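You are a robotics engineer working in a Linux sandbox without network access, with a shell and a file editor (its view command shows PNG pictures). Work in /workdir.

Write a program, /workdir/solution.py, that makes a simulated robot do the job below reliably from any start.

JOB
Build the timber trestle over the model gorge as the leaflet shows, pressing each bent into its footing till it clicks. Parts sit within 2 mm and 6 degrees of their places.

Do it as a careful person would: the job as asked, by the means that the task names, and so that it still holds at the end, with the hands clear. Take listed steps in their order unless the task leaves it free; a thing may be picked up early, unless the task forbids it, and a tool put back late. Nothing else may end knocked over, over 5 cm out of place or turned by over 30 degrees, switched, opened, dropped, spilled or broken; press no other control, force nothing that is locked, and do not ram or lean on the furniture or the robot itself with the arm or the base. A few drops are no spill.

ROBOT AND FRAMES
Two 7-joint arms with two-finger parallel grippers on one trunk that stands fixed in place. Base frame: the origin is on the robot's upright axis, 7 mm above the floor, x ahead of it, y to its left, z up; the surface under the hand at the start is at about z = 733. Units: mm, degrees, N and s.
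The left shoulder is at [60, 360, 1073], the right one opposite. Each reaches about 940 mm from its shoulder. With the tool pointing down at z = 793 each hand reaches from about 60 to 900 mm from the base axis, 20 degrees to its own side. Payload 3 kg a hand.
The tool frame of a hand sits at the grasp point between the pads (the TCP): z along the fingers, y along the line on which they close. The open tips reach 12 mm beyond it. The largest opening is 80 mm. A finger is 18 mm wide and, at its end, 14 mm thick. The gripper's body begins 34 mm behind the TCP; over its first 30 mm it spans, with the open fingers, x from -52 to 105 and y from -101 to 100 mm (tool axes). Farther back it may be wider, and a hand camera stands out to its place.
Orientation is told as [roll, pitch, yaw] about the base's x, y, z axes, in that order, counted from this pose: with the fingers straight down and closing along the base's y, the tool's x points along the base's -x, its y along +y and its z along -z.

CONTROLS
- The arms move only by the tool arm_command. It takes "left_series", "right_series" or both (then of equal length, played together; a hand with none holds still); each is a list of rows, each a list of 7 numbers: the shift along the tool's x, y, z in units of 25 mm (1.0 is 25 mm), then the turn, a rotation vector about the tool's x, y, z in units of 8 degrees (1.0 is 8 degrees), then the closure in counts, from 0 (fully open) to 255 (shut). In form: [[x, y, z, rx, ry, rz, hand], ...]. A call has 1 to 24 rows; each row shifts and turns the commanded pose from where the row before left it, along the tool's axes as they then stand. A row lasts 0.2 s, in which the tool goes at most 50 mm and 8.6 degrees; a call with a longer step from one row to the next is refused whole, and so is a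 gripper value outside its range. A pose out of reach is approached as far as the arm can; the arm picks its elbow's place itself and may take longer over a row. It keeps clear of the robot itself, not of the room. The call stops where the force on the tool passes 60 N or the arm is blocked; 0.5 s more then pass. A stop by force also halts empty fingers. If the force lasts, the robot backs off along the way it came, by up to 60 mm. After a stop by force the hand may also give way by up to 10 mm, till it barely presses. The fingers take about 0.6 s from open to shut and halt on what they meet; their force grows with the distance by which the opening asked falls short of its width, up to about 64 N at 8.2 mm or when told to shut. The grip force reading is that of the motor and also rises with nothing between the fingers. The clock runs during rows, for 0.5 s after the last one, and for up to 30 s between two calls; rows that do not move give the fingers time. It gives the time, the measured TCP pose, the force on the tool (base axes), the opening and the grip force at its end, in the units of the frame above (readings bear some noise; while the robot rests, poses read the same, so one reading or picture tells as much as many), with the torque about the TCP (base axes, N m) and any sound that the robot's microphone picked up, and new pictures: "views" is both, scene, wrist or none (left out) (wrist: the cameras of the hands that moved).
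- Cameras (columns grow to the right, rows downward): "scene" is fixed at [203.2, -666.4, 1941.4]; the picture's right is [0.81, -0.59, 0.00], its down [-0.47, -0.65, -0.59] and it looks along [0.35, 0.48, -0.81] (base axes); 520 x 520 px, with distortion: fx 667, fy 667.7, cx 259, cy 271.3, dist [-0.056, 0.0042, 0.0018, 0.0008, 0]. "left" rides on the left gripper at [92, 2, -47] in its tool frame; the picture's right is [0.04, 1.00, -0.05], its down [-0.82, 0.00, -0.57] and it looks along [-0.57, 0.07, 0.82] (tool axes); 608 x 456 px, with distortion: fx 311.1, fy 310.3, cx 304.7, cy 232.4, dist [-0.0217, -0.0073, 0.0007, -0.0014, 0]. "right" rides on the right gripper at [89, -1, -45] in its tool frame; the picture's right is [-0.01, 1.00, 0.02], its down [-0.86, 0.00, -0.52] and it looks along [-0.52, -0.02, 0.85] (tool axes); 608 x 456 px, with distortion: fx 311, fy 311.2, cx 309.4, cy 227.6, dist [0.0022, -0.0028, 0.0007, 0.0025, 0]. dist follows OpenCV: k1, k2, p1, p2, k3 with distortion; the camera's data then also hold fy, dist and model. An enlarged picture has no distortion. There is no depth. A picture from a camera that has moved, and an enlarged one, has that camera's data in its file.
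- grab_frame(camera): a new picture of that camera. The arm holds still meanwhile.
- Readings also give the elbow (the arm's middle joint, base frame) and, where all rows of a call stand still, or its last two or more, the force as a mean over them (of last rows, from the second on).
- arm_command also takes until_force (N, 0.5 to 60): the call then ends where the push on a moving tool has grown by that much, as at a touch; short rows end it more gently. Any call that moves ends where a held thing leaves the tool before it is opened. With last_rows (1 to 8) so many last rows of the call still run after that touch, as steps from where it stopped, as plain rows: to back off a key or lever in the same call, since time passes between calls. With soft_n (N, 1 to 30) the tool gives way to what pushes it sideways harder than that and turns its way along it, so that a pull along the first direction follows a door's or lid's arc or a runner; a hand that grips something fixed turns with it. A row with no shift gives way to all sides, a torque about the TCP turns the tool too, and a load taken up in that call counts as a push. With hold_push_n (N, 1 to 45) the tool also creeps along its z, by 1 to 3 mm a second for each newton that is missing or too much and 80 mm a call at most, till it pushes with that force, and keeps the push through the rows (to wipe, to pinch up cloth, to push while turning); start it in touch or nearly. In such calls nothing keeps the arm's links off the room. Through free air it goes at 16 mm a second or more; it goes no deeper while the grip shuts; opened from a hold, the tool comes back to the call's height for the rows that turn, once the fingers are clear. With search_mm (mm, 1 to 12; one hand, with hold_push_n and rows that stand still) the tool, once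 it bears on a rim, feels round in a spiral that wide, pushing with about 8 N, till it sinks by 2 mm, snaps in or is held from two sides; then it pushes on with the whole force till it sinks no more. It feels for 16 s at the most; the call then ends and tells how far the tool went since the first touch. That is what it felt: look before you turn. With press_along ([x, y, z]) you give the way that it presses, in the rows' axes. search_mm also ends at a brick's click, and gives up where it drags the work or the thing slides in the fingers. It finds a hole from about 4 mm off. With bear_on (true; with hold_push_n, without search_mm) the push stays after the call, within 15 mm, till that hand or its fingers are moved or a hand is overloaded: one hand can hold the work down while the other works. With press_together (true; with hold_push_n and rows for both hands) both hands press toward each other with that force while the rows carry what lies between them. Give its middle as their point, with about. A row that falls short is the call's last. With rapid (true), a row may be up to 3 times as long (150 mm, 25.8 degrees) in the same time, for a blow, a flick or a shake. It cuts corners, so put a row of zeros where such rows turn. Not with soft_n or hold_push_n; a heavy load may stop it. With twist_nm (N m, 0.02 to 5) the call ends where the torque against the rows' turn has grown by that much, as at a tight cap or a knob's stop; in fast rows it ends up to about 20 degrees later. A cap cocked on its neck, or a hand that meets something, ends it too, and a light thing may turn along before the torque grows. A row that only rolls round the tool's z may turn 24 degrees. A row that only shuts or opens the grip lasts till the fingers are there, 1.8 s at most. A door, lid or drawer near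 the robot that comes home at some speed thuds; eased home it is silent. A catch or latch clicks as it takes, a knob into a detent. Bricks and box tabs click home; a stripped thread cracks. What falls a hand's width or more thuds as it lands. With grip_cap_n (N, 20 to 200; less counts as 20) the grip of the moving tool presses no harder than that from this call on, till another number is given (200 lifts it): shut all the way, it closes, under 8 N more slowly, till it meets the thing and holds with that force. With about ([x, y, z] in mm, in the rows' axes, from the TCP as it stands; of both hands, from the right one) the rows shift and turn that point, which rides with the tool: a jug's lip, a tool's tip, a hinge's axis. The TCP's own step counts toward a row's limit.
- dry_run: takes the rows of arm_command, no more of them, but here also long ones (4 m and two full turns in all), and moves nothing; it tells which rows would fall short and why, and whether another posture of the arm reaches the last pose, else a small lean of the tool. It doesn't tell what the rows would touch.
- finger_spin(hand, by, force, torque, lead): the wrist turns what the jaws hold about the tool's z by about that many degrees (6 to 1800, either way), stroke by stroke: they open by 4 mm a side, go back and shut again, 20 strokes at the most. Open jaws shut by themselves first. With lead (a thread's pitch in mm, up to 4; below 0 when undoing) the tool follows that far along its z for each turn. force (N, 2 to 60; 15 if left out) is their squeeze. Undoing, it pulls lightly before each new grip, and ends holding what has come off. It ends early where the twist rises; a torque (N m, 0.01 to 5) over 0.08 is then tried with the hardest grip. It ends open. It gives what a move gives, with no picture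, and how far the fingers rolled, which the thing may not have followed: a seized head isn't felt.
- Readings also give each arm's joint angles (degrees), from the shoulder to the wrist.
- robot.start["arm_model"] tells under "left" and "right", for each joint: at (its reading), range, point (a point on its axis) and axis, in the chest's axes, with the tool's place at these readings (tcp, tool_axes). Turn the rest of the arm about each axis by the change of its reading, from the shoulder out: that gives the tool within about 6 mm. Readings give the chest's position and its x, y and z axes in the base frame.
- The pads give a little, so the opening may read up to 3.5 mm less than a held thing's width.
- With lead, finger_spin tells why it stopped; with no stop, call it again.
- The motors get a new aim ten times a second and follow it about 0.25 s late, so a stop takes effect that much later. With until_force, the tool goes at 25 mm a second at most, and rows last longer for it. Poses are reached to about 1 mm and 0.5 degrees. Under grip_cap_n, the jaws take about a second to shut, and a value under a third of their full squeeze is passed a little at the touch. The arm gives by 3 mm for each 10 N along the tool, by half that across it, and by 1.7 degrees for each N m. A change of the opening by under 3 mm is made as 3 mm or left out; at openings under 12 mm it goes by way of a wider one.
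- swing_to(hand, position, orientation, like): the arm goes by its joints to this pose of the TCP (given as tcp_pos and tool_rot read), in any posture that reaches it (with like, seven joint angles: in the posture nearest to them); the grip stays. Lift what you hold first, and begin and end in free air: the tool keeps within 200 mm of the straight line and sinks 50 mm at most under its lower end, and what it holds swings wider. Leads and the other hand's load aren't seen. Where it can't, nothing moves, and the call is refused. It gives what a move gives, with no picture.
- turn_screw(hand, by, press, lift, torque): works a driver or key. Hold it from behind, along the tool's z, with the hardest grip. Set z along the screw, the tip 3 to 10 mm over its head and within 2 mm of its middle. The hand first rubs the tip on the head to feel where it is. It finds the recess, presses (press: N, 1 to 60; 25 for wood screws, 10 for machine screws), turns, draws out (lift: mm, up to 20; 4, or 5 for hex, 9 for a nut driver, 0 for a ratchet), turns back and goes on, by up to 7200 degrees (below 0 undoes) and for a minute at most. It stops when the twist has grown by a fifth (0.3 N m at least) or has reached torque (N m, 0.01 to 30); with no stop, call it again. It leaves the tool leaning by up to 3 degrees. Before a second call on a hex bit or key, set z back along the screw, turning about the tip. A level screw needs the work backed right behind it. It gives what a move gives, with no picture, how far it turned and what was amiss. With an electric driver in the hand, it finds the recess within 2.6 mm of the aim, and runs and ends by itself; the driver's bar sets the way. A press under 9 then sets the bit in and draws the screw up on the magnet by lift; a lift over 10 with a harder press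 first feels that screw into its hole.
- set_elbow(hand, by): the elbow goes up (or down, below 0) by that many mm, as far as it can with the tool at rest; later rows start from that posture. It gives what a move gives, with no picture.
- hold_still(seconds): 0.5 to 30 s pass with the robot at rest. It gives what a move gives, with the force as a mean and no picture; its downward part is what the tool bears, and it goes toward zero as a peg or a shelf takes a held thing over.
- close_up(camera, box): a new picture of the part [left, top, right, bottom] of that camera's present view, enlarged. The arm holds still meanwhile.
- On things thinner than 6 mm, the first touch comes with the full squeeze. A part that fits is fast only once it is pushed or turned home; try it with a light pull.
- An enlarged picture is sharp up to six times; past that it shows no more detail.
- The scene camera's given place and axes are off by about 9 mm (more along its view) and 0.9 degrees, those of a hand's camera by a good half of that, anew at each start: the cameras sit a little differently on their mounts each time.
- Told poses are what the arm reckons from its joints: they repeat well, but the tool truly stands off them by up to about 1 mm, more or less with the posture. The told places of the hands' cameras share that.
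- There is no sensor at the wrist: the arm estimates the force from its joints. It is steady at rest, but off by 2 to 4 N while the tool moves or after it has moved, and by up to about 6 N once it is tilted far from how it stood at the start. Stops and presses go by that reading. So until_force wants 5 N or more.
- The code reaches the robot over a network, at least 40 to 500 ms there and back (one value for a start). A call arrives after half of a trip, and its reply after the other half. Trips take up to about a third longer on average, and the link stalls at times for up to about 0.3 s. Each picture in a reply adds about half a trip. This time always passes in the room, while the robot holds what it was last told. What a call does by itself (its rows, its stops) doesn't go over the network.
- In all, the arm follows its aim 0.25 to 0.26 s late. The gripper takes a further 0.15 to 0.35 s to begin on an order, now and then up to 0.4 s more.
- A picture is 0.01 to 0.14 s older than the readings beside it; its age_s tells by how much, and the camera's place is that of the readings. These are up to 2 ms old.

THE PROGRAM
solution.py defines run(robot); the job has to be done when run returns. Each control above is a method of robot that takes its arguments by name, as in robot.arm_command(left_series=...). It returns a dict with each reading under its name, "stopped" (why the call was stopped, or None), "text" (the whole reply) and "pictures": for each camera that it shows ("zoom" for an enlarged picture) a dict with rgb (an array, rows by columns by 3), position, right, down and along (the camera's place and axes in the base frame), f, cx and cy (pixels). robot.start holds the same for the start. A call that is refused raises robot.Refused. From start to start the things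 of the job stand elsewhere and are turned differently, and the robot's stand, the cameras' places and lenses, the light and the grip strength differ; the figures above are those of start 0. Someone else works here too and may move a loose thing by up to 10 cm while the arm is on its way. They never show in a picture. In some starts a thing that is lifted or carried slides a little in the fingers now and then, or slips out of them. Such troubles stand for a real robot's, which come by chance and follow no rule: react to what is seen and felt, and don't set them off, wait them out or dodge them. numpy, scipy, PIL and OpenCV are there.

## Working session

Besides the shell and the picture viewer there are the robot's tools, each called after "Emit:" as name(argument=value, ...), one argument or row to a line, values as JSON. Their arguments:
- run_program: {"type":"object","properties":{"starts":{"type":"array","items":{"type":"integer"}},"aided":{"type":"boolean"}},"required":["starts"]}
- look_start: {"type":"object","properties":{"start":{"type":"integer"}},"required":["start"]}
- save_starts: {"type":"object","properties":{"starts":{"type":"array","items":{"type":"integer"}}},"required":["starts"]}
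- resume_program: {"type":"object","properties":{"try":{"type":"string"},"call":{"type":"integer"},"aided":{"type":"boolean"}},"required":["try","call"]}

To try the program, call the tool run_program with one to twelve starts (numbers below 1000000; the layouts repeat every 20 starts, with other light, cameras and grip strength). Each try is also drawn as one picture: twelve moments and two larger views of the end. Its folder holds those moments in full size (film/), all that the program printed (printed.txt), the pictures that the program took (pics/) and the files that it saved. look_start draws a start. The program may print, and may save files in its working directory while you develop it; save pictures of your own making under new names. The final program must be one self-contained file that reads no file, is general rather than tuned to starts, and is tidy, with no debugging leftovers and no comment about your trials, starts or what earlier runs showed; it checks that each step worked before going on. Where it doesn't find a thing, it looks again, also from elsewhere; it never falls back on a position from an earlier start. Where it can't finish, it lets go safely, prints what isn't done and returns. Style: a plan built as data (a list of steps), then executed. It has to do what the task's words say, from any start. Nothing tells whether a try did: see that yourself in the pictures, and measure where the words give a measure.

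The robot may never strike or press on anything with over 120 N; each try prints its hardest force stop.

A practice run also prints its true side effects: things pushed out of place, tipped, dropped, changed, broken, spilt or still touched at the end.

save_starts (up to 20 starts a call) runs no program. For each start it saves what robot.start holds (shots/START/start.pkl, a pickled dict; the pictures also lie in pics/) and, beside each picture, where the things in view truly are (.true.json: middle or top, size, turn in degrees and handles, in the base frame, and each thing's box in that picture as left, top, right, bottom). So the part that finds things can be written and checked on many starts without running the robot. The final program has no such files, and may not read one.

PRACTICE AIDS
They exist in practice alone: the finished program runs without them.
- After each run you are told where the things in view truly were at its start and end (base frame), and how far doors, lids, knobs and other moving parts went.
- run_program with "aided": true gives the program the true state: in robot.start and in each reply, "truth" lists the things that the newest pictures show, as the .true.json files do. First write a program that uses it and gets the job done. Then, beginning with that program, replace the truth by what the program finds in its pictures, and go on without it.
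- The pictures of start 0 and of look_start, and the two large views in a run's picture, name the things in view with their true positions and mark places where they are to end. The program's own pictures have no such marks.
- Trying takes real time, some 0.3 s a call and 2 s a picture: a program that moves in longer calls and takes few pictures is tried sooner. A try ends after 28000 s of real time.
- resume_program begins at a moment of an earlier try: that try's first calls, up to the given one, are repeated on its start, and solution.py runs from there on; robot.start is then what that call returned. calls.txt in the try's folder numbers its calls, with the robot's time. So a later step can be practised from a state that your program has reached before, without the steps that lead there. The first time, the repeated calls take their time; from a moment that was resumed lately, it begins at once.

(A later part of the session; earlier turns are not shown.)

```bash
cd /workdir && sed -n 1,520p solution.py
```

```text
import itertools
from contextlib import suppress
from dataclasses import dataclass, replace
from functools import lru_cache

import cv2
import numpy as np
from scipy.optimize import least_squares
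from scipy.spatial.transform import Rotation


# ---------------------------------------------------------------- poses (4 x 4, mm and degrees)

def pose(at=(0, 0, 0), turn=None):
    T = np.eye(4)
    T[:3, 3] = at
    if turn is not None:
        T[:3, :3] = turn
    return T


def spin(vector):
    return cv2.Rodrigues(np.radians(np.asarray(vector, float)))[0]


def spin_of(R):
    return Rotation.from_matrix(R[:3, :3]).as_rotvec(degrees=True)


def shift(x=0.0, y=0.0, z=0.0):
    return pose((x, y, z))


def turned(x=0.0, y=0.0, z=0.0):
    return pose(turn=spin((x, y, z)))


def inverse(T):
    return pose(-T[:3, :3].T @ T[:3, 3], T[:3, :3].T)


def apply(T, points):
    return np.asarray(points, float) @ T[:3, :3].T + T[:3, 3]


def nudged(T, by):
    """T shifted by by[:3] and turned about its own origin by by[3:6], both in the parent's axes."""
    return pose(T[:3, 3] + by[:3], spin(by[3:6]) @ T[:3, :3])


def gap(A, B):
    """Distance and angle between two poses."""
    return np.linalg.norm(A[:3, 3] - B[:3, 3]), np.linalg.norm(spin_of(A[:3, :3].T @ B[:3, :3]))


def between(A, B, share):
    return nudged(A, share * np.r_[B[:3, 3] - A[:3, 3], spin_of(B[:3, :3] @ A[:3, :3].T)])


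def unit(v):
    v = np.asarray(v, float)
    return v / np.maximum(np.linalg.norm(v, axis=-1, keepdims=True), 1e-9)


def heading(T):
    return np.degrees(np.arctan2(T[1, 0], T[0, 0]))


def lean(T):
    """Angle between a pose's z axis and the upright."""
    return np.degrees(np.arccos(np.clip(T[2, 2], -1, 1)))


# ---------------------------------------------------------------- solids

def ring(x, y, z, at=(0, 0)):
    return np.array([(at[0] + a * x / 2, at[1] + b * y / 2, z) for a, b in ((-1, -1), (1, -1), (1, 1), (-1, 1))])


def block(x, y, low, high, at=(0, 0), taper=0.0):
    """A solid is a lower and an upper ring of corners. This one is x by y at its foot."""
    return np.array([ring(x, y, low, at), ring(x - 2 * taper, y - 2 * taper, high, at)])


def drum(lower, upper, low, high, sides=16):
    a = np.arange(sides) * 2 * np.pi / sides
    return np.array([np.c_[r * np.cos(a), r * np.sin(a), np.full(sides, z)] for r, z in ((lower, low), (upper, high))])


def faces(solid):
    """Outward planes (normal, offset) of a solid: its sides, then its foot and its top."""
    low, high = solid
    normals = unit(np.r_[np.cross(np.roll(low, -1, 0) - low, high - low),
                         [np.cross(low[1] - low[0], low[2] - low[1]), np.cross(high[1] - high[0], high[2] - high[1])]])
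    points = np.r_[low, low[:1], high[:1]]
    normals *= np.sign(((points - solid.mean((0, 1))) * normals).sum(1))[:, None]
    return np.c_[normals, -(normals * points).sum(1)]


def skin(solids, pitch):
    """Points all over the surfaces of solids."""
    points = []
    for low, high in solids:
        n = len(low)
        quads = [(low[i], low[(i + 1) % n], high[i], high[(i + 1) % n]) for i in range(n)]
        for a, b, c, d in quads + [end[[0, n // 4, 3 * n // 4, n // 2]] for end in (low, high)]:
            across, up = (int(np.linalg.norm(p - a) / pitch) + 2 for p in (b, c))
            points.append(np.linspace(np.linspace(a, b, across), np.linspace(c, d, across), up).reshape(-1, 3))
    return np.unique(np.concatenate(points).round(2), axis=0)


class Shape:
    """A union of convex solids, with points along the edges of the first `drawn` of them."""

    def __init__(self, solids, drawn=None, step=1.0):
        self.solids = solids
        planes = [faces(s) for s in solids]
        self.planes = np.concatenate(planes)
        self.firsts = np.cumsum([0] + [len(p) for p in planes[:-1]])
        self.corners = np.concatenate([s.reshape(-1, 3) for s in solids])
        self.low, self.high = self.corners.min(0), self.corners.max(0)
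        self.middle = (self.low + self.high) / 2
        self.radius = np.linalg.norm(self.corners - self.middle, axis=1).max()
        self.radii = np.sqrt(np.square(self.corners - self.middle) @ (1 - np.eye(3))).max(0)
        if drawn != 0:
            self._sample_edges(planes[:drawn], step)

    def _sample_edges(self, planes, step):
        rows, first = [], 0
        for plane in planes:
            n = len(plane) - 2
            for i in range(n):
                j = (i + 1) % n
                for a, b, other, smooth in ((i, j, n, 0), (n + i, n + j, n + 1, 0), (j, n + j, j, n > 4)):
                    count = int(np.clip(np.linalg.norm(self.corners[first + a] - self.corners[first + b]) / step, 1, 90))
                    rows += [(first + a, first + b, (k + 1) / (count + 1), smooth, *plane[i, :3], *plane[other, :3])
                             for k in range(count)]
            first += 2 * n
        rows = np.array(rows)
        a, b = self.corners[rows[:, 0].astype(int)], self.corners[rows[:, 1].astype(int)]
        points, one, two = a + rows[:, 2:3] * (b - a), rows[:, 4:7], rows[:, 7:10]
        keep = np.all([self.distance(points + 0.04 * p - 0.02 * q) > 0.004 for p, q in ((one, two), (two, one))], 0)
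        self.lengths = np.linalg.norm(b - a, axis=1)[keep]
        self.points, self.along, self.smooth = points[keep], unit(b - a)[keep], rows[keep, 3] > 0
        self.sides = np.array([one[keep], two[keep]])

    def distance(self, points):
        """A lower bound of the distance to the shape; negative inside it."""
        return np.maximum.reduceat(points @ self.planes[:, :3].T + self.planes[:, 3], self.firsts, 1).min(1)

    def meets(self, eye, points, grow):
        """After what share of the way from the eye to each point the shape is met; 1 if it is not."""
        shares = np.ones(len(points))
        near = np.linalg.norm(np.cross(unit(points - eye), self.middle - eye), axis=1) < self.radius + 2
        if near.any():
            start = np.float32(self.planes[:, :3] @ eye + self.planes[:, 3] - grow)
            rate = np.float32(points[near] - eye) @ np.float32(self.planes[:, :3].T)
            cut = -start / np.where(np.abs(rate) < 1e-6, 1e-6, rate)
            enter = np.maximum.reduceat(np.where(rate < -1e-6, cut, 0), self.firsts, 1)
            leave = np.minimum.reduceat(np.where(rate < -1e-6, 1, np.minimum(cut, 1)), self.firsts, 1)
            shares[near] = np.where(enter < leave, enter, 1).min(1)
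        return shares

    def hides(self, eye, points, grow=-0.03):
        """Which of the points cannot be seen from the eye."""
        return self.meets(eye, points, grow) < 1

    def edges_seen(self, eye, among=slice(None)):
        """Indices of the edge points that show from the eye."""
        index = np.arange(len(self.points))[among]
        front = (self.sides[:, index] * unit(eye - self.points[index])).sum(2) > 0
        index = index[np.where(self.smooth[index], front[0] ^ front[1], front[0] | front[1])]
        return index[~self.hides(eye, self.points[index])]


# ---------------------------------------------------------------- the kit
# Sizes are those of the kit's drawing; one scale, measured on the gorge, applies to all of them.
# The gorge's frame lies under its middle on the board: x across it away from the robot, y along it.
# Every part's frame lies under its middle, and is parallel to the gorge's once the part is built in.

FOOTINGS = ((0, 56.5, 16.5), (50, 48.5, 30.5), (-50, 48.5, 30.5), (100, 40.5, 50.5), (-100, 40.5, 50.5))
TERRAIN = ((0, 8), (18, 8), (62, 22), (88, 36), (112, 42), (127, 65.9), (150, 65.9))
HOLDERS = (((-83, 196), 56.5), ((-83, 241), 40.5), ((-83, 286), 40.5), ((30, 241), 48.5), ((30, 286), 48.5))
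GRASS = np.array([(x, side * y, z) for x in (-32, 32) for side in (-1, 1)
                  for y, z in ((30, 12), (75, 29), (118, 50), (140, 66))])
RIMS = np.array([(x, y + side * 5.7, top) for y, _, top in FOOTINGS for side in (-1, 1) for x in (-15, 0, 15)])
TRACK_STAND = ((-84, -90), (-84, 90))
BOARD_THICKNESS = 14.0
USUAL_SCALE = 0.955


def walls(x, y, wall_x, wall_y, low, high, at=(0, 0)):
    """Four walls round an opening of x by y."""
    return [solid for side in (-1, 1) for solid in (
        block(x + 2 * wall_x, wall_y, low, high, (at[0], at[1] + side * (y + wall_y) / 2)),
        block(wall_x, y, low, high, (at[0] + side * (x + wall_x) / 2, at[1])))]


def peg(x, y, low, high, at=(0, 0)):
    return [block(x, y, low, high - 1.5, at), block(x, y, high - 1.5, high, at, taper=1)]


def slab(outline, near, far):
    """A solid from four (x, z) corners, drawn out along y."""
    return np.array([[(x, y, z) for x, z in outline] for y in (near, far)], float)


def terrain_solids():
    return [slab([(side * a, 0), (side * b, 0), (side * b, zb), (side * a, za)], -42, 42)[..., [1, 0, 2]]
            for side in (-1, 1) for (a, za), (b, zb) in itertools.pairwise(TERRAIN)]


def footing_solids():
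    return ([solid for y, length, top in FOOTINGS for solid in walls(length, 7.5, 3.85, 3.85, 1, top, (0, y))]
            + [solid for y in (-139, 139) for solid in peg(22, 8, 66.2, 70.5, (0, y))])


@lru_cache(None)
def gorge_shape(scale):
    """The gorge, with the edges of its footings and end pegs."""
    floors = [block(length, 7.5, 1, top - 4.5, (0, y)) for y, length, top in FOOTINGS]
    drawn = footing_solids()
    return Shape([scale * solid for solid in drawn + terrain_solids() + floors], len(drawn), 0.7)


def gorge_bulk(scale):
    """The gorge with its slots filled in."""
    filled = [block(length + 7.7, 15.2, 1, top, (0, y)) for y, length, top in FOOTINGS]
    return Shape([scale * solid for solid in terrain_solids() + filled], drawn=0)


def holder_solids():
    return [walls(length, 7.5, 3.85, 3.85, -2, 5.8, at) for at, length in HOLDERS]


def fixture_solids():
    """The board, the track's stand, the gorge's corner brackets and the bents' holders."""
    return [block(260, 640, -BOARD_THICKNESS, 0, (-22, 0)), *[block(24, 12, 0, 8, at) for at in TRACK_STAND],
            *[block(29, 29, 0, 8, (x, y)) for x in (-35, 35) for y in (-144, 144)], *itertools.chain(*holder_solids())]


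# The leaflet's frame lies at the middle of its lower edge. On the sheet, x runs up and y to the left.
SHEET = turned(y=-60)
PLAN_VIEW = SHEET @ shift(43.6, -95.6)
PLAN_SCALE = 175 / 300
SHEET_FOOT = 4.3


def leaflet_shape(scale):
    """The sheet and, on it, the drawing of the trestle from above."""
    return Shape([scale * apply(SHEET, block(286.4, 400, -0.3, 0, (143.2, 0))),
                  scale * apply(PLAN_VIEW, PLAN_SCALE * block(84, 300, 0, 0.2))], step=3)


def bent_solids(sill, height, cap):
    foot, under = sill / 2 - 3, height - 5
    solids = [block(sill, 7, 0, 6), block(cap, 8, under, height)]
    solids += [np.array([ring(3.8, 3.8, 6, (k * foot, 0)), ring(3.8, 3.8, under, (k * 12, 0))])
               for k in (-1, -1 / 3, 1 / 3, 1)]
    pegs = [(5.2, -29), (5.2, 29)] if cap > sill else [(18, 0)]
    solids += [solid for length, x in pegs for solid in peg(length, 5.2, height, height + 3.5, (x, 0))]
    storeys = np.linspace((foot, 7), (12, under - 1), 3 if height > 50 else 2)
    braces = [[(-a, za - 1.3), (b, zb - 1.3), (b, zb + 1.3), (-a, za + 1.3)]
              for (a, za), (b, zb) in [*itertools.pairwise(storeys), *zip(storeys[1:-1], storeys[1:-1])]]
    return solids + [slab(brace, 1.9, 2.8) * (side, side, 1) for brace in braces for side in (-1, 1)]


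@dataclass
class Grip:
    """Two opposite faces or corners of a part: the point between them, the axis across them and their distance."""
    point: np.ndarray
    axis: np.ndarray
    width: float
    cost: float
    corners: bool = False


class Kind:
    """One sort of part.

    rests: turns that lay it on its other faces; core: points that show its colour; raised: the height of the stand
    that it comes on; pitch: that of its ties, if it has any; socket: only that tells its underside from its top.
    """

    def __init__(self, name, count, scale, solids, hull, grips, rests, core, colour,
                 symmetry=2, raised=0.0, pitch=0.0, socket=False, sketch=None, drawn=None):
        self.name, self.count, self.colour = name, count, colour
        self.raised, self.pitch, self.socket = scale * raised, scale * pitch, socket
        self.shape = Shape([scale * s for s in solids], drawn, 0.7)
        self.sketch = Shape([scale * s for s in sketch or solids])
        self.hull = Shape([scale * s for s in hull], drawn=0)
        self.skin = skin(self.hull.solids, 5)
        self.core = scale * np.array(core, float)
        self.grips = [Grip(scale * np.array(p, float), unit(a), scale * w, *more) for p, a, w, *more in grips]
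        self.twins = [turned(z=360 * k / symmetry) for k in range(symmetry)]
        self.rolls = [turned(z=angle) for angle in ((0, -15, 15, -30, 30, 45) if symmetry == 4 else (0,))]
        self.rests = [self.grounded(turned(*turn)) for turn in [(0, 0, 0), *rests]]

    def grounded(self, turn):
        """The pose with that turn in which the part's middle is over the origin and its lowest point at z = 0."""
        x, y, _ = apply(turn, self.shape.middle)
        return shift(-x, -y, -apply(turn, self.shape.corners)[:, 2].min()) @ turn


def make_kinds(scale):
    X, Y, Z = np.eye(3)
    kinds = []
    for name, count, sill, height, cap in (
            ("tall bent", 1, 56, 72, 34), ("medium bent", 2, 48, 58, 76), ("short bent", 2, 40, 38, 34)):
        solids = bent_solids(sill, height, cap)
        kinds.append(Kind(
            name, count, scale, solids,
            hull=[np.array([ring(sill + 2, 7, 0), ring(29, 7, height)]), block(cap, 8, height - 5, height + 3.5)],
            grips=[*[((x, 0, height - 2.5), Y, 8, abs(x) / 2) for x in (0, -7, 7)],
                   ((0, 0, height - 2.5), X, cap, 15), ((0, 0, 3), X, sill, 20)],
            rests=[(90, 0, 0)], sketch=solids[:6], drawn=6, colour="dark timber",
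            core=[*[k * s[0].mean(0) + (1 - k) * s[1].mean(0) for s in solids[2:6] for k in (0.25, 0.75)],
                  *[(k * (length - 6), 0, z) for length, z in ((sill, 3), (cap, height - 2)) for k in (-0.5, -0.3, 0.3, 0.5)]]))
    kinds.append(Kind(
        "abutment", 2, scale, [*walls(22.6, 8.6, 9.95, 5.95, 0, 5), block(42.5, 20.5, 5, 17.9)],
        hull=[block(42.5, 20.5, 0, 18)],
        grips=[*[((x, 0, z), Y, 20, abs(x) / 3 + (z - 10) / 2) for x in (0, -14, 14) for z in (10, 15)],
               *[((0, 0, z), X, 42, z / 2 - 4) for z in (10, 15)], *[((x, 0, 9), Z, 18, 2 + abs(x) / 3) for x in (0, -14, 14)],
               *[((0, 0, 13), (42, k * y, 0), 47, 25, True) for k in (-1, 1) for y in (12, 20, 28)],
               *[((0, y, 9), (42, 0, k * z), 46, 25, True) for k in (-1, 1) for y in (-5, 5) for z in (11, 18, 26, 33)]],
        rests=[(90, 0, 0), (180, 0, 0), (0, 90, 0)], socket=True, sketch=[block(42.5, 20.5, 0, 18)], colour="stone",
        core=[(x, y, z) for x in (-16, 16) for y in (-5, 5) for z in (5, 13)]))
    kinds.append(Kind(
        "stringer", 3, scale, [*walls(8.8, 88, 8.6, 5.4, 0, 9), block(8.8, 20, 0, 9), block(7, 7, 9, 11.9, taper=0.9)],
        hull=[block(26, 99, 0, 9), block(7, 7, 9, 12)],
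        grips=[*[((0, y, 7), X, 26, abs(y) / 3) for y in (0, -25, 25)], ((0, 25, 4.5), Z, 9, 10)],
        rests=[(0, 90, 0), (90, 0, 0), (176.5, 0, 0)], colour="light timber",
        core=[(x, y, 6) for x in (-8.5, 8.5) for y in (-42, -21, 0, 21, 42)]))
    kinds.append(Kind(
        "track", 1, scale,
        [block(33, 299, 0, 4), *[block(1.1, 299, 6.2, 8.2, (x, 0)) for x in (-8.8, 8.8)],
         *[block(31, 3.6, 4, 6.2, (0, y)) for y in (-146.25, 146.25)], block(31, 283.1, 4, 6.2)],
        hull=[block(33, 299, 0, 8.3)],
        grips=[((0, y, 4), X, 33, abs(y) / 3) for y in (0, -22, 22, -70, 70, -115, 115, -140, 140)],
        rests=[(0, 180, 0)], raised=8, pitch=6.5, drawn=5, sketch=[block(32, 299, 0, 6)], colour="sleepers",
        core=[(x, side * y, 5) for side in (-1, 1) for x in (-4, 4) for y in (40, 110, 140, 146)]))
    kinds.append(Kind(
        "platform", 2, scale, [block(18, 18, 0, 5), drum(5.4, 6.3, 5, 8.3), drum(6.3, 6.3, 8.3, 15), drum(6.3, 5.5, 15, 19)],
        hull=[block(18, 18, 0, 5), drum(6.3, 6.3, 5, 19, 8)],
        grips=[*[((0, 0, 13), axis, 12.4, cost) for axis, cost in ((X, 0), (Y, 0), (X + Y, 2), (X - Y, 2))],
               *[(k * other + 2.5 * Z, axis, 18, 8) for axis, other in ((X, Y), (Y, X)) for k in (-5, 0, 5)]],
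        rests=[(104, 0, 0), (180, 0, 0)], colour="red", core=[(0, 0, 12), (0, 0, 15), (0, 0, 17)], symmetry=4))
    return {kind.name: kind for kind in kinds}


# ---------------------------------------------------------------- pictures

# Middle and half width of each colour's tones, counted from the grey of the footings.
COLOURS = {
    "grass": ((-0.5, -0.04, 0.35), (0.62, 0.11, 0.2)),
    "stone": ((0.0, -0.005, 0.0), (0.65, 0.04, 0.08)),
    "dark timber": ((-1.0, 0.21, 0.24), (0.8, 0.11, 0.22)),
    "light timber": ((-0.25, 0.29, 0.44), (0.5, 0.16, 0.3)),
    "sleepers": ((-0.8, 0.07, 0.03), (0.45, 0.07, 0.13)),
    "red": ((-0.4, 0.85, 0.4), (0.9, 0.45, 0.55)),
}


def camera_pose(picture):
    axes = np.array([picture["right"], picture["down"], picture["along"]], float).T
    return pose(picture["position"], Rotation.from_matrix(axes).as_matrix())


class View:
    """An undistorted picture. `told` is the camera's pose as reported, `at` the corrected one (to `wobble` mm)."""

    def __init__(self, picture, correction=np.eye(4), grey=None):
        self.rgb = np.ascontiguousarray(picture["rgb"], np.uint8)
        self.f = float(picture["f"])
        self.centre = np.array([picture["cx"], picture["cy"]], float) - 0.5
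        if picture.get("dist") is not None:
            lens = np.array([[self.f, 0, self.centre[0]], [0, picture.get("fy", self.f), self.centre[1]], [0, 0, 1]])
            ideal = lens.copy()
            ideal[1, 1] = self.f
            self.rgb = cv2.undistort(self.rgb, lens, np.array(picture["dist"], float), None, ideal)
        self.size = np.array(self.rgb.shape[1::-1])
        self.told = camera_pose(picture)
        self.at = self.told @ correction
        self.covers, self.wobble = [], 0.6
        self._tones, self._edges = {}, {}
        self.grey = np.median(self.tones(1.2), (0, 1)) if grey is None else grey

    def tones(self, blur):
        """Logarithmic brightness and two colour differences: steps in them do not depend on the light."""
        if blur not in self._tones:
            r, g, b = cv2.split(np.log(cv2.GaussianBlur(self.rgb.astype(np.float32), (0, 0), 0.6) + 14))
            self._tones[blur] = cv2.GaussianBlur(cv2.merge([(r + g + b) / 3, r - g, (r + g) / 2 - b]), (0, 0), blur)
        return self._tones[blur]

    def likeness(self, middle, width):
        """How well each pixel matches a colour, from 0 to 1."""
        off = (self.tones(0.7) - np.float32(self.grey + middle)) / np.float32(width)
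        return 1 / (1 + (np.square(off * off) @ np.ones(3, np.float32)) ** 2)

    def edge_maps(self, slack):
        """For eight directions: how clearly, in percent, an edge with that normal passes within `slack` pixels."""
        slack = max(1, round(slack))
        if slack not in self._edges:
            blur = 0.7 if slack < 4 else 1.2 if slack < 8 else 2.0
            dx, dy = (cv2.Sobel(self.tones(blur), -1, *d, scale=0.3 * np.hypot(blur, 0.9)) for d in ((1, 0), (0, 1)))
            xx, yy, xy = (cv2.GaussianBlur(p.sum(2), (0, 0), blur) for p in (dx * dx, dy * dy, dx * dy))
            maps = []
            for angle in np.arange(8) * np.pi / 4:
                share = np.maximum((xx - yy) * np.float32(np.cos(angle)) + 2 * xy * np.float32(np.sin(angle)), 0)
                found = cv2.dilate((share / (xx + yy + 0.05 ** 2)) ** 2, disc(slack))
                maps.append(cv2.GaussianBlur(found, (0, 0), 0.6 * slack))
            self._edges[slack] = np.int8(np.rint(100 * np.array(maps) - 50 * np.mean(maps, 0)))
        return self._edges[slack]

    def flat(self, points):
        """Pixels of points given in the camera's axes."""
        return points[..., :2] / np.maximum(points[..., 2:], 1.0) * self.f + self.centre

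    def pixels(self, points):
        return self.flat(apply(inverse(self.at), points))

    def shows(self, pixels, border=2):
        return np.all((pixels >= border) & (pixels <= self.size - 1 - border), -1)

    def sees(self, points, covers=(), border=4):
        """Which of the points are in the picture and behind none of the covers (shape, pose, margin)."""
        local = apply(inverse(self.at), points)
        seen = self.shows(self.flat(local), border) & (local[:, 2] > 20)
        for shape, at, grow in [*covers, *self.covers]:
            if seen.any():
                seen[seen] = ~shape.hides(apply(inverse(at), self.at[:3, 3]), apply(inverse(at), points[seen]), grow)
        return seen

    def depths(self, covers):
        """How far each pixel sees before it comes near one of the covers. Those at the border see nothing."""
        coarse = self.size // 2
        pixels = (np.mgrid[:coarse[0], :coarse[1]].T.reshape(-1, 2) + 0.5) * self.size / coarse - 0.5
        eye, ends = self.at[:3, 3], self.at[:3, 3] + 2000 * self.rays(pixels)
        shares = np.min([shape.meets(apply(inverse(at), eye), apply(inverse(at), ends), grow)
                         for shape, at, grow in [*covers, *self.covers]], 0)
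        depths = cv2.erode(np.float32(2000 * shares).reshape(coarse[::-1]), disc(1))
        return np.pad(cv2.resize(depths, tuple(self.size - 2), interpolation=cv2.INTER_NEAREST), 1)

    def read(self, image, points):
        """The values of an image of this view's size at the pixels of points."""
        column, row = np.moveaxis(self.pixels(points).round().clip(0, self.size - 1).astype(int), -1, 0)
        return image[row, column]

    def tone(self, points):
        """The usual tone of those of the points that are in the picture."""
        shown = self.shows(self.pixels(points))
        return np.median(self.read(self.tones(0.7), points[shown | ~shown.any()]), 0)

    def rays(self, pixels):
        slopes = (np.asarray(pixels, float) - self.centre) / self.f
        return np.concatenate([slopes, np.ones_like(slopes[..., :1])], -1) @ self.at[:3, :3].T


def disc(radius):
    return cv2.getStructuringElement(cv2.MORPH_ELLIPSE, (2 * radius + 1, 2 * radius + 1))


def sample(image, pixels):
    grid = np.ascontiguousarray(pixels, np.float32).reshape(pixels.shape[0], -1, 2)
    found = cv2.remap(image, grid, None, cv2.INTER_LINEAR, borderMode=cv2.BORDER_REPLICATE)
    return found.reshape(pixels.shape[:-1] + image.shape[2:])


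# ---------------------------------------------------------------- fitting shapes to edges

def visible_edges(view, shape, seen_as, covers, among=slice(None)):
    """Indices, pixels and picture normals of the edge points of a shape whose pose in the camera is seen_as."""
    index = shape.edges_seen(np.linalg.inv(seen_as)[:3, 3], among)
    points = apply(seen_as, shape.points[index])
    keep = view.sees(apply(view.at, points), covers)
    index, points = index[keep], points[keep]
    pixels = view.flat(points)
    along = view.flat(points + shape.along[index] @ seen_as[:3, :3].T) - pixels
    keep = np.linalg.norm(along, axis=1) * points[:, 2] / view.f > 0.3
    return index[keep], pixels[keep], unit(along[keep, ::-1] * (1, -1))


def edge_offsets(view, pixels, normals, reach):
    """Offsets along the normals of the three best steps in tone within reach, and their strengths."""
    blur = 0.7 if reach < 7 else 1.2 if reach < 16 else 2.0
    pitch = 0.7 * blur
    steps = np.arange(-int(reach / pitch) - 2, int(reach / pitch) + 3) * pitch
    line = pixels[:, None] + steps[:, None] * normals[:, None]
    side = (normals[:, ::-1] * (1, -1))[:, None] * 1.5 * blur
    tones = [sample(view.tones(blur), line + k * side) for k in (-2, -1, 0, 1, 2)]
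    mean = sum(tones) / 5
    across = np.linalg.norm(mean[:, 2:] - mean[:, :-2], axis=2) / (2 * pitch) * np.hypot(blur, 0.9) * 2.5
    skew = np.linalg.norm(tones[3] - tones[1], axis=2)[:, 2:-2] / (3 * blur) * np.hypot(blur, 0.9) * 2.5
    before, here, after = across[:, :-2], across[:, 1:-1], across[:, 2:]
    strength = np.where((here > before) & (here >= after) & (skew < 0.5 * here + 0.02), here, 0)
    offset = steps[2:-2] + pitch * np.clip(0.5 * (before - after) / np.minimum(before - 2 * here + after, -1e-9), -1, 1)
    best = np.argsort(-strength, 1)[:, :3]
    return np.take_along_axis(offset, best, 1), np.take_along_axis(strength, best, 1)


def lone_edges(pixels, normals, apart=3.0):
    """False for edge points that have a parallel edge so close by that the two blur into one."""
    delta = pixels[None] - pixels[:, None]
    across = np.abs((delta * normals[:, None]).sum(2))
    near = (delta ** 2).sum(2) < 64
    return ~(near & (across > 0.6) & (across < apart) & (np.abs(normals @ normals.T) > 0.95)).any(1)


def on_outline(view, shape, seen_as, pixels, normals):
    """Which edge points have the shape on one side only."""
    back = np.linalg.inv(view.at @ seen_as)
    one, two = (shape.hides(apply(back, view.at[:3, 3]), apply(back, view.at[:3, 3] + 2000 * view.rays(pixels + k * normals)))
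                for k in (-2, 2))
    return one ^ two


@dataclass
class Fit:
    values: np.ndarray
    scores: list
```

```bash
cd /workdir && sed -n 520,1000p solution.py
```

```text
    scores: list
    counts: list

    @property
    def score(self):
        """Share of the expected edge points at which the pictures show an edge."""
        return float(np.dot(self.scores, self.counts) / max(sum(self.counts), 25))

    @property
    def evidence(self):
        """Of two fits to the same pictures, the one that explains more edges has more of this."""
        return (self.score - 0.3) * sum(self.counts)


def fit_edges(sights, poses_of, leeway, reaches, values, most=350):
    """Find the values for which the shapes' edges lie on the pictures' edges.

    sights: (view, shape, covers); poses_of(values): the shape's pose in the camera for each sight;
    leeway: how far each value may plausibly be from zero; reaches: search widths in mm, round by round;
    values: where to start.
    """
    leeway = np.asarray(leeway, float)
    for reach in reaches:
        found, counts = [], []
        for (view, shape, covers), seen_as in zip(sights, poses_of(values)):
            index, pixels, normals = visible_edges(view, shape, seen_as, covers)
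            counts.append(len(index))
            keep = np.arange(len(index))[::len(index) // most + 1]
            per_mm = view.f / max(apply(seen_as, shape.points[index].mean(0) if len(index) else shape.middle)[2], 20)
            width = max(reach * per_mm, 2.0)
            if width < 7:
                keep = keep[lone_edges(pixels[keep], normals[keep])]
            index, pixels, normals = index[keep], pixels[keep], normals[keep]
            offset, strength = edge_offsets(view, pixels, normals, width) if len(index) else np.zeros((2, 0, 3))
            trust = strength ** 2 / (strength ** 2 + 0.07 ** 2) * np.sqrt(strength / (strength[:, :1] + 1e-9))
            if reach > 1.2 and (outer := on_outline(view, shape, seen_as, pixels, normals)).sum() > 0.1 * len(index):
                trust[~outer] *= 0.15
            found.append((view, shape.points[index], normals, (pixels * normals).sum(1)[:, None] + offset, trust,
                          np.full(len(index), width), np.full(len(index), max(0.8, 0.16 * per_mm))))
        goal, trust, width, close = (np.concatenate([f[k] for f in found]) for k in (3, 4, 5, 6))

        def lines(trial):
            return np.concatenate([(f[0].flat(apply(T, f[1])) * f[2]).sum(1) for f, T in zip(found, poses_of(trial))])

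        here = lines(values)
        slopes = np.array([(lines(values + 1e-3 * row) - here) * 1e3 for row in np.diag(leeway)]).T
        change, rows = np.zeros(len(leeway)), np.arange(len(here))
        for share in (0.7, 0.5, 0.35, 0.25, 0.2, 0.2):
            errors = goal - (here + slopes @ change)[:, None]
            weights = trust / (1 + (errors / (share * width[:, None] + 0.2)) ** 2) ** 2
            pick = weights.argmax(1)
            weight = weights[rows, pick] / (0.25 * width + 0.8) ** 2
            normal = slopes.T @ (slopes * weight[:, None]) + np.eye(len(leeway))
            change = np.linalg.solve(normal, slopes.T @ (weight * (goal[rows, pick] - here)) - values / leeway)
        values = values + change * leeway
    hits = (np.minimum(trust * 2.5, 1) * (np.abs(goal - lines(values)[:, None]) < close[:, None])).max(1)
    scores = [h.mean() if len(h) else 0.0 for h in np.split(hits, np.cumsum([len(f[1]) for f in found])[:-1])]
    return Fit(values, scores, counts)


def fit_pose(shape, views, guess, leeway, reaches, covers=(), tries=1, pivot=None):
    """The pose near the guess that fits the pictures.

    leeway: three shifts and three turns in the pivot's frame, which is the shape's middle unless given.
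    Further tries start from ever farther round the guess.
    Each of several cameras may stand a little beside its reckoned place.
    """
    pivot = pose(apply(guess, shape.middle)) if pivot is None else pivot
    back = inverse(pivot) @ guess
    leeway = np.maximum([*leeway, *np.repeat([view.wobble * (len(views) > 1) for view in views], 2)], 1e-3)

    def placed(values):
        return pivot @ nudged(np.eye(4), values) @ back

    def poses_of(values):
        return [shift(*aside) @ inverse(view.at) @ placed(values) for view, aside in zip(views, values[6:].reshape(-1, 2))]

    def fit_from(start):
        return fit_edges([(view, shape, covers) for view in views], poses_of, leeway, reaches, np.pad(start, (0, 2 * len(views))))

    best = fit_from(np.zeros(6))
    for k, start in enumerate(np.random.default_rng(0).normal(size=(tries - 1, 6))):
        if best.score < 0.8 - 0.01 * k and (fit := fit_from((0.8 + 0.1 * k) * start * leeway[:6])).score > best.score + 0.02:
            best = fit
    return placed(best.values), best


def ends_offset(kind, views, at, covers, reach):
    """How far the track lies along itself from a pose, by where its picture stops repeating from tie to tie."""
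    half, top, step = kind.shape.high[1], kind.sketch.high[2], kind.pitch / 12
    count = int(reach / step)
    offsets = step * np.arange(-count, count + 1)
    support = -np.abs(offsets) / 100
    for view, side in itertools.product(views, (-1, 1)):
        _, y, z = apply(inverse(at), view.at[:3, 3])
        end = half + np.clip(2.2 * (side * y - half) / max(z, 1), -1.4, 1.4)
        points = apply(at, [(x, side * (end + step * k), top) for k in range(-count - 36, count + 12) for x in range(-11, 12, 2)])
        tones = np.where(view.sees(points, covers)[:, None], sample(view.tones(0.7), view.pixels(points)[None])[0], np.nan)
        tones = tones.reshape(-1, 12, 3)
        change = np.square(tones[12:] - tones[:-12]).sum(2)
        breaks = np.nan_to_num((change / (change + 0.2 ** 2)).mean(1) - 0.3)
        support += np.correlate(breaks, np.repeat([-1, -1, 1], 12) / 12)[::side]
    return offsets[support.argmax()]


def socket_is_opposite(kind, views, at, covers):
    """Whether a block's socket is in the face that should be its top, judged by the better seen of the two faces."""
    looks = [(0, False)]
    for view, (z, side) in itertools.product(views, ((0, -1), (kind.shape.high[2], 1))):
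        points = apply(at, grid((0, 0, z), (15, 2, 0), 0.5))
        if view.sees(points, covers).all():
            light = view.read(view.tones(0.7), points)[:, 0].reshape(9, -1).mean(0)
            hollow = np.abs(light[3:] - light[:-3]).max() > 0.09
            looks.append((side * unit(view.at[:3, 3] - points[0]) @ at[:3, 2], hollow == (side > 0)))
    return max(looks)[1]


def fit_part(kind, views, guess, leeway, reaches, covers, tries=1, pivot=None, lengthwise=20):
    at, fit = fit_pose(kind.shape, views, guess, leeway, reaches, covers, tries, pivot)
    if kind.pitch:
        at = at @ shift(y=ends_offset(kind, views, at, covers, lengthwise))
        at, fit = fit_pose(kind.shape, views, at, leeway, reaches[1:], covers, pivot=pivot)
    return at, fit


# ---------------------------------------------------------------- searching for shapes

def grid(middle, half, pitch):
    axes = [m + pitch * np.arange(-int(h / pitch), int(h / pitch) + 1) for m, h in zip(middle, half)]
    return np.stack(np.meshgrid(*axes), -1).reshape(-1, len(axes))


class Search:
    """Looks for a shape by rating many poses at once. masks: for each view, where the shape's core points may show."""

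    def __init__(self, shape, core, views, masks, covers=()):
        self.shape, self.core, self.views = shape, core, views
        self.masks = [cv2.dilate(mask, disc(1)) for mask in masks]
        self.depths = [view.depths(covers) for view in views]
        shares = np.cumsum(shape.lengths ** -0.5)
        self.some = np.searchsorted(shares, np.linspace(0, shares[-1], 130))

    def promising(self, points):
        """Which of the points lie near the masks in most of the pictures that have them in sight."""
        seen, matched = np.zeros((2, len(points)))
        for k, (view, mask) in enumerate(zip(self.views, self.masks)):
            *_, (index,), (shows,) = self.project(k, np.eye(4)[None], points)
            seen += shows
            matched += shows & (cv2.dilate(cv2.blur(mask, (5, 5)), disc(round(view.f / 80))).take(index) > 0.6)
        return matched > np.maximum(0.7 * seen, min(1, len(self.views) - 1))

    def project(self, k, poses, points):
        """Camera matrices of the poses and, for each, the points' columns, rows, flat indices and whether they show."""
        view = self.views[k]
        lens = np.array([[view.f, 0, view.centre[0]], [0, view.f, view.centre[1]], [0, 0, 1]])
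        matrices = np.moveaxis(lens @ inverse(view.at)[:3] @ poses, 1, 0).astype(np.float32, order="C")
        x, y, z = matrices @ np.c_[points, np.ones(len(points))].T.astype(np.float32)
        width, height = view.size.tolist()
        column, row = (np.clip(p / z.clip(1) + 0.5, 0, n - 1) for p, n in ((x, width), (y, height)))
        index = row.astype(np.int32) * width + column.astype(np.int32)
        return matrices, column, row, index, z.clip(1) < self.depths[k].take(index)

    def tint(self, k, poses):
        *_, index, seen = self.project(k, poses, self.core)
        return self.masks[k].take(index), seen

    def outline(self, k, poses, slack):
        view, shape, some = self.views[k], self.shape, self.some
        matrices, column, row, index, seen = self.project(k, poses, shape.points[some])
        dx, dy, dz = matrices[..., :3] @ shape.along[some].T.astype(np.float32)
        layer = (np.arctan2(column * dz - dx, dy - row * dz) * (8 / np.pi) + 8.5).astype(np.int32) & 7
        eyes = np.einsum("nji,nj->ni", poses[:, :3, :3], view.at[:3, 3] - poses[:, :3, 3])
        one, two = (eyes @ side.T > (side * shape.points[some]).sum(1) for side in shape.sides[:, some])
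        edges = view.edge_maps(slack * view.f / np.median(matrices[2, :, 3]).clip(50))
        return edges.take(index + layer * edges[0].size), seen & ((one ^ two) | (one & ~shape.smooth[some]))

    def pooled(self, measure, poses, *more):
        """The mean of a measure over all points that show; less where few do."""
        total, shown = np.zeros((2, len(poses)))
        for k, view in enumerate(self.views):
            inside = np.flatnonzero(view.shows(view.pixels(poses[:, :3] @ np.r_[self.shape.middle, 1])))
            for some in np.array_split(inside, len(inside) // 2000 + 1) if len(inside) else ():
                values, seen = measure(k, poses[some], *more)
                total[some] += (values * seen).mean(1)
                shown[some] += seen.mean(1)
        return total / (shown + 0.2)

    def rate(self, poses, slack=None):
        tint = self.pooled(self.tint, poses)
        return 0.8 * tint + self.pooled(self.outline, poses, slack) / 100 if slack else tint

    def distinct(self, poses, scores, apart, count):
        """Indices of the best poses that differ from all better ones."""
        corners = poses[:, :3] @ np.r_[np.c_[self.shape.low, self.shape.high, self.shape.corners[1]], [[1, 1, 1]]]
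        left, best = np.argsort(-scores), []
        while len(left) and len(best) < count:
            best.append(left[0])
            left = left[np.abs(corners[left] - corners[left[0]]).max((1, 2)) > apart]
        return best

    def find(self, turns, places, slack, leeway, count=3):
        """The likeliest poses, best first. They start as shift(place) @ turn and may stray by about the leeway."""
        shifts = np.zeros((len(places), 4, 4))
        shifts[:, :3, 3] = places
        tints = np.array([self.rate(shifts + turn) for turn in turns])
        order = np.argsort(-tints, axis=None)[:min((tints > 0.4).sum(), 60000)]
        if not len(order):
            return []
        turn, place = np.divmod(order, len(places))
        poses = np.array(turns)[turn] + shifts[place]
        poses = poses[self.distinct(poses, self.rate(poses, slack), 2 * slack, 8 * count)]
        random, brood = np.random.default_rng(0), 50
        for share in (1, 0.8, 0.6, 0.45, 0.3):
            steps = random.normal(size=(len(poses) * brood, 6)) * leeway * share
            steps[::brood] = 0
            trials = np.repeat(poses @ pose(self.shape.middle), brood, 0)
            trials[:, :3, 3] += steps[:, :3]
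            trials[:, :3, :3] = Rotation.from_rotvec(steps[:, 3:], degrees=True).as_matrix() @ trials[:, :3, :3]
            trials = trials @ pose(-self.shape.middle)
            scores = self.rate(trials, slack * (1 if share > 0.7 else 0.45))
            pick = scores.reshape(-1, brood).argmax(1) + brood * np.arange(len(poses))
            poses, scores = trials[pick], scores[pick]
        return list(poses[self.distinct(poses, scores, 1.5 * slack, count)])
# ---------------------------------------------------------------- the arms

DOWN = pose(turn=np.diag([-1.0, 1.0, -1.0]))
PAD_MIDDLE = 3.0
WRIST_LENGTH, WRIST_OFFSET = 207.0, 88.0
FINGER_TIP = 11.8
FULL_OPENING = 80.0
HARDEST_PRESS = 50.0
PARK, PARK_POSTURE = (330, 470, 1070), [-27, -35, 0, 150, 0, 65, -27]


class Setback(Exception):
    """Something did not work; the step may be tried again."""


class Failure(Exception):
    """The job cannot be finished."""


def tool_pose(at, yaw=0.0, pitch=0.0, roll=0.0):
    return pose(at) @ turned(z=yaw) @ turned(y=pitch) @ turned(x=roll) @ DOWN


def tilt(tool):
    return lean(tool @ DOWN)


def finger_solids(opening):
    half = opening / 2
    finger = [block(18, 14.2, -5.5, FINGER_TIP, (0, half + 7.1)),
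              np.array([ring(21, 9, -22, (0, half + 21)), ring(18, 7, -5.5, (0, half + 11))]),
              block(21, 14.5, -34, -22, (0, half + 18.3))]
    return [solid * (1, side, 1) for solid in finger for side in (-1, 1)]


def body_solids(mount):
    """The gripper's body, the box on its back, the camera, and the wrist."""
    return [block(42, 204, -125, -34), block(62, 70, -110, -75), block(24, 40, -82, -43, (-41, 0)),
            apply(mount, block(30, 30, -35, 0)), drum(90, 90, -160, -110, 8), drum(60, 60, -290, -160, 8)]


class Arm:
    """One arm. at: its measured tool pose; aim: the commanded one; wound: how far its upper arm is twisted."""

    def __init__(self, robot, name, clicks):
        self.robot, self.name, self.clicks = robot, name, clicks
        self.side = 1 if name == "left" else -1
        start = robot.start
        self.shoulder = np.add(start["chest position"], start["arm_model"][name]["point"][0])
        self.park = tool_pose(np.multiply(PARK, (1, self.side, 1)))
        self.note(start)
        self.aim, self.closure = self.at, 0
        self.frame = View(start["pictures"][name])
        self.told_mount = inverse(self.at) @ self.frame.told
        self.correction, self.grey = np.eye(4), None

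    @property
    def mount(self):
        return self.told_mount @ self.correction

    @property
    def empty(self):
        """Whether the fingers, told to shut, have met."""
        return self.opening < 1.5

    def note(self, reply):
        roll, pitch, yaw = reply[f"{self.name}_tool_rot"]
        self.at = tool_pose(reply[f"{self.name}_tcp_pos"], yaw, pitch, roll)
        self.opening = reply[f"{self.name}_width"]
        self.force = np.array(reply[f"{self.name}_force"])
        self.wound = abs(reply[f"{self.name}_joint angles"][2])

    def call(self, control, **arguments):
        """Use one of the robot's controls, and listen for clicks."""
        try:
            reply = getattr(self.robot, control)(**arguments)
        except self.robot.Refused as refusal:
            raise Setback(refusal) from refusal
        self.clicks += [line for line in reply["text"].splitlines()
                        if line.startswith("heard") and ("snap" in line or "click" in line)]
        return reply

    # What it can reach

    def effort(self, tools, most=712):
        """The price of tool poses by the posture that they need; infinite out of reach."""
        x, y, z = np.moveaxis(np.einsum("...i,...ij->...j", self.shoulder - tools[..., :3, 3], tools[..., :3, :3]), -1, 0)
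        stretch = np.hypot(np.hypot(x, y) - WRIST_OFFSET, z + WRIST_LENGTH)
        last_joint = (self.side * np.degrees(np.arctan2(y, x)) + 225) % 360 - 225
        slant = np.degrees(np.arccos(np.clip(-tools[..., 2, 2], -1, 1)))
        price = (0.2 * slant + 0.3 * np.maximum(slant - 45, 0) + 0.025 * np.abs(last_joint)
                 + 0.15 * np.maximum(stretch - 670, 0) + np.maximum(stretch - 704, 0))
        return np.where((stretch > 260) & (stretch < most) & (np.abs(last_joint + 45) < 152) & (slant < 72), price, np.inf)

    def reaches(self, tool):
        return self.effort(tool, 697) < np.inf

    def retreats(self, point):
        """Ever longer shifts that bring the point towards the arm."""
        return np.outer(np.arange(0, 400, 25), unit((self.shoulder - point) * (1, 1, 0)) + (0, 0, 0.15))

    def attitude(self, T):
        """The tool's tilt vector and its yaw, the latter on the branch that the last joint can turn to."""
        axis = np.cross((0, 0, -1), T[:3, 2])
        tipped = unit(axis) * tilt(T)
        x, y, _ = T[:3, 3] - self.shoulder
        bearing = np.degrees(np.arctan2(y, x))
        yaw = heading(turned(*-tipped) @ T @ DOWN)
        return np.array([*tipped[:2], bearing + self.side * ((self.side * (yaw - bearing) + 225) % 360 - 225)])

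    def line(self, A, B, step=45.0):
        """Poses after A up to B, each a row's length from the one before."""
        a, b = (np.r_[T[:3, 3], self.attitude(T)] for T in (A, B))
        count = int(max(np.linalg.norm((b - a)[:3]) / step, (np.linalg.norm((b - a)[3:5]) + abs(b[5] - a[5])) / 8)) + 1
        return [pose(v[:3]) @ turned(*v[3:5]) @ turned(z=v[5]) @ DOWN for v in np.linspace(a, b, count + 1)[1:]]

    def path(self, *targets, step=45.0):
        return [T for A, B in itertools.pairwise([self.aim, *targets]) for T in self.line(A, B, step)]

    def series(self, poses):
        steps = [inverse(A) @ B for A, B in itertools.pairwise([self.aim, *poses])]
        return {f"{self.name}_series": [[*(T[:3, 3] / 25).tolist(), *(spin_of(T) / 8).tolist(), self.closure] for T in steps]}

    def can_follow(self, *targets):
        """Asks the robot whether the arm gets through these poses."""
        lines = [self.line(A, B) for A, B in itertools.pairwise([self.aim, *targets])]
        stride = sum(map(len, lines)) // (24 - len(lines)) + 1
        poses = [T for line in lines for T in line[::-stride][::-1]]
        with suppress(Setback):
            return "fall short" not in self.call("dry_run", **self.series(poses))["text"]
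        return False

    # Moving

    def follow(self, poses, **options):
        """Go through the poses, a row each. False if it was to go until a touch, and that ended it."""
        for first in range(0, len(poses), 24):
            some = poses[first:first + 24]
            reply = self.call("arm_command", **self.series(some), **options)
            self.note(reply)
            rested = len(some) > 3 and some[-4] is some[-1]
            behind = rested and np.any(np.greater(gap(self.at, some[-1]), (2.5, 1.2)))
            cut_short = reply["stopped"] or "out of reach" in reply["text"]
            self.aim = self.at if cut_short or behind else some[-1]
            if reply["stopped"] and "until_force" in options:
                return False
            if cut_short:
                raise Setback(reply["stopped"] or f"the {self.name} arm fell short")
        return True

    def go(self, *targets, step=45.0, rest=0, **options):
        """Go through the targets; with rows of rest, ease into the last one."""
        poses = [self.aim, *self.path(*targets, step=step)]
        if rest:
            poses[-1:] = [*(between(*poses[-2:], share) for share in (0.55, 0.85)), *poses[-1:] * (rest + 1)]
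        return self.follow(poses[1:], **options)

    def unwind(self):
        """Go to the parking place by the joints, into the posture with the elbow on top."""
        place = self.park[:3, 3].tolist()
        self.note(self.call("swing_to", hand=self.name, position=place, orientation=[0, 0, 0], like=PARK_POSTURE))
        self.aim = self.at

    def settle(self, target):
        """Come down to the target, and allow for the lag that the joints' friction leaves."""
        above = shift(z=4) @ target
        for _ in range(3):
            self.follow([*self.line(self.aim, above, 8), above, *self.line(above, target, 1.1), target])
            distance, angle = gap(self.at, target)
            self.aim = between(target, self.at, 1.0 if distance > 1 else 0.5)
            if distance < 0.8 and angle < 0.6:
                return

    def lower(self, target, force, beyond=12.0):
        """Go straight down through the target until the force has grown by that much. True if it did."""
        height = self.aim[2, 3] - target[2, 3]
        heights = np.linspace(height, -beyond, int(np.clip(height + beyond, 2, 24)))
        if self.follow([shift(z=z) @ target for z in heights], until_force=force):
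            return False
        self.aim = shift(z=self.at[2, 3] - target[2, 3]) @ target
        return True

    def press(self, target):
        """Touch the target and press ever harder until something clicks, or starts to give way.

        The arm's sideways give is steered out, by the force across and by how far the tool strays from the target.
        """
        free = self.force
        if not self.lower(target, 6, 16):
            return
        touch = self.aim
        way = 0.32 * unit((self.shoulder - target[:3, 3]) * (1, 1, 0)) - (0, 0, 1)
        for _ in range(14):
            force, stray = self.force - free, (self.at - target)[:3, 3]
            if self.clicks or force[2] > HARDEST_PRESS or np.any(np.abs(stray) > (3.5, 2.5, 5)):
                break
            deeper = pose(3.5 * way + (force / 4 - stray) * (1, 1, 0)) @ self.aim
            self.follow([between(self.aim, deeper, 0.5), deeper])
        self.go(touch, step=6)

    def move_fingers(self, opening):
        self.set_opening(opening)
        self.follow([self.aim] * 3)

    def set_opening(self, opening):
        """Takes effect with the next move."""
        self.closure = round(255 * (1 - min(opening, FULL_OPENING) / FULL_OPENING))

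    # Looking

    def facing(self, target, distance, yaw, pitch, roll):
        """The tool pose of that attitude in which the camera faces the target from that distance."""
        turn = tool_pose((0, 0, 0), yaw, pitch, roll)
        return pose(target - apply(turn @ self.mount @ turned(x=6), (0, 0, distance))) @ turn

    def view_poses(self, eye, target):
        """The tool poses in reach that put the camera at the eye, facing the target; the handiest first."""
        along = unit(target - eye)
        right = unit(np.cross((1, 0, 0), along))
        facing = pose(eye, np.c_[right, np.cross(along, right), along])
        poses = [facing @ turned(z=roll) @ turned(x=-6) @ inverse(self.mount) for roll in range(0, 360, 10)]
        yaw = self.attitude(self.aim)[2]
        return sorted((T for T in poses if self.reaches(T) and tilt(T) < 45),
                      key=lambda T: tilt(T) + 0.2 * abs(self.attitude(T)[2] - yaw))

    def shoot(self, points=None, margin=8.0):
        """A picture, enlarged as far as the points with a margin in mm still fit in."""
        size = self.frame.size.astype(float)
        middle, extent = size / 2, size
        if points is not None:
            local = apply(inverse(self.at @ self.mount), points)
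            pixels = np.clip(self.frame.flat(local), 0, size)
            needed = np.ptp(pixels, axis=0) + 2 * margin * self.frame.f / max(local[:, 2].mean(), 50)
            extent = size * np.clip((needed / size).max(), 1 / 6, 1)
            middle = np.clip((pixels.min(0) + pixels.max(0)) / 2, extent / 2, size - extent / 2)
        box = np.r_[middle - extent / 2, middle + extent / 2].round().astype(int).tolist()
        view = View(self.call("close_up", camera=self.name, box=box)["pictures"]["zoom"], self.correction, self.grey)
        self.at = view.told @ inverse(self.told_mount)
        view.covers.append((Shape(finger_solids(self.opening), drawn=0), self.at, 1.0))
        return view


# ---------------------------------------------------------------- what is known of the work

# How far round its last known place a part is looked for: at first, and once it has been moved or dropped.
NEAR, FAR = 45.0, 125.0
# A shelf hangs over the back of the table. From a little before the gorge on, the hands stay under this height.
HEADROOM = 635.0


@dataclass(eq=False)
class Part:
    """tint: how well its colour matched; askew: it need not lie flat; sure: its pose is known from close by."""
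    kind: Kind
    at: np.ndarray
    fit: Fit = None
    tint: float = 1.0
    askew: bool = False
```

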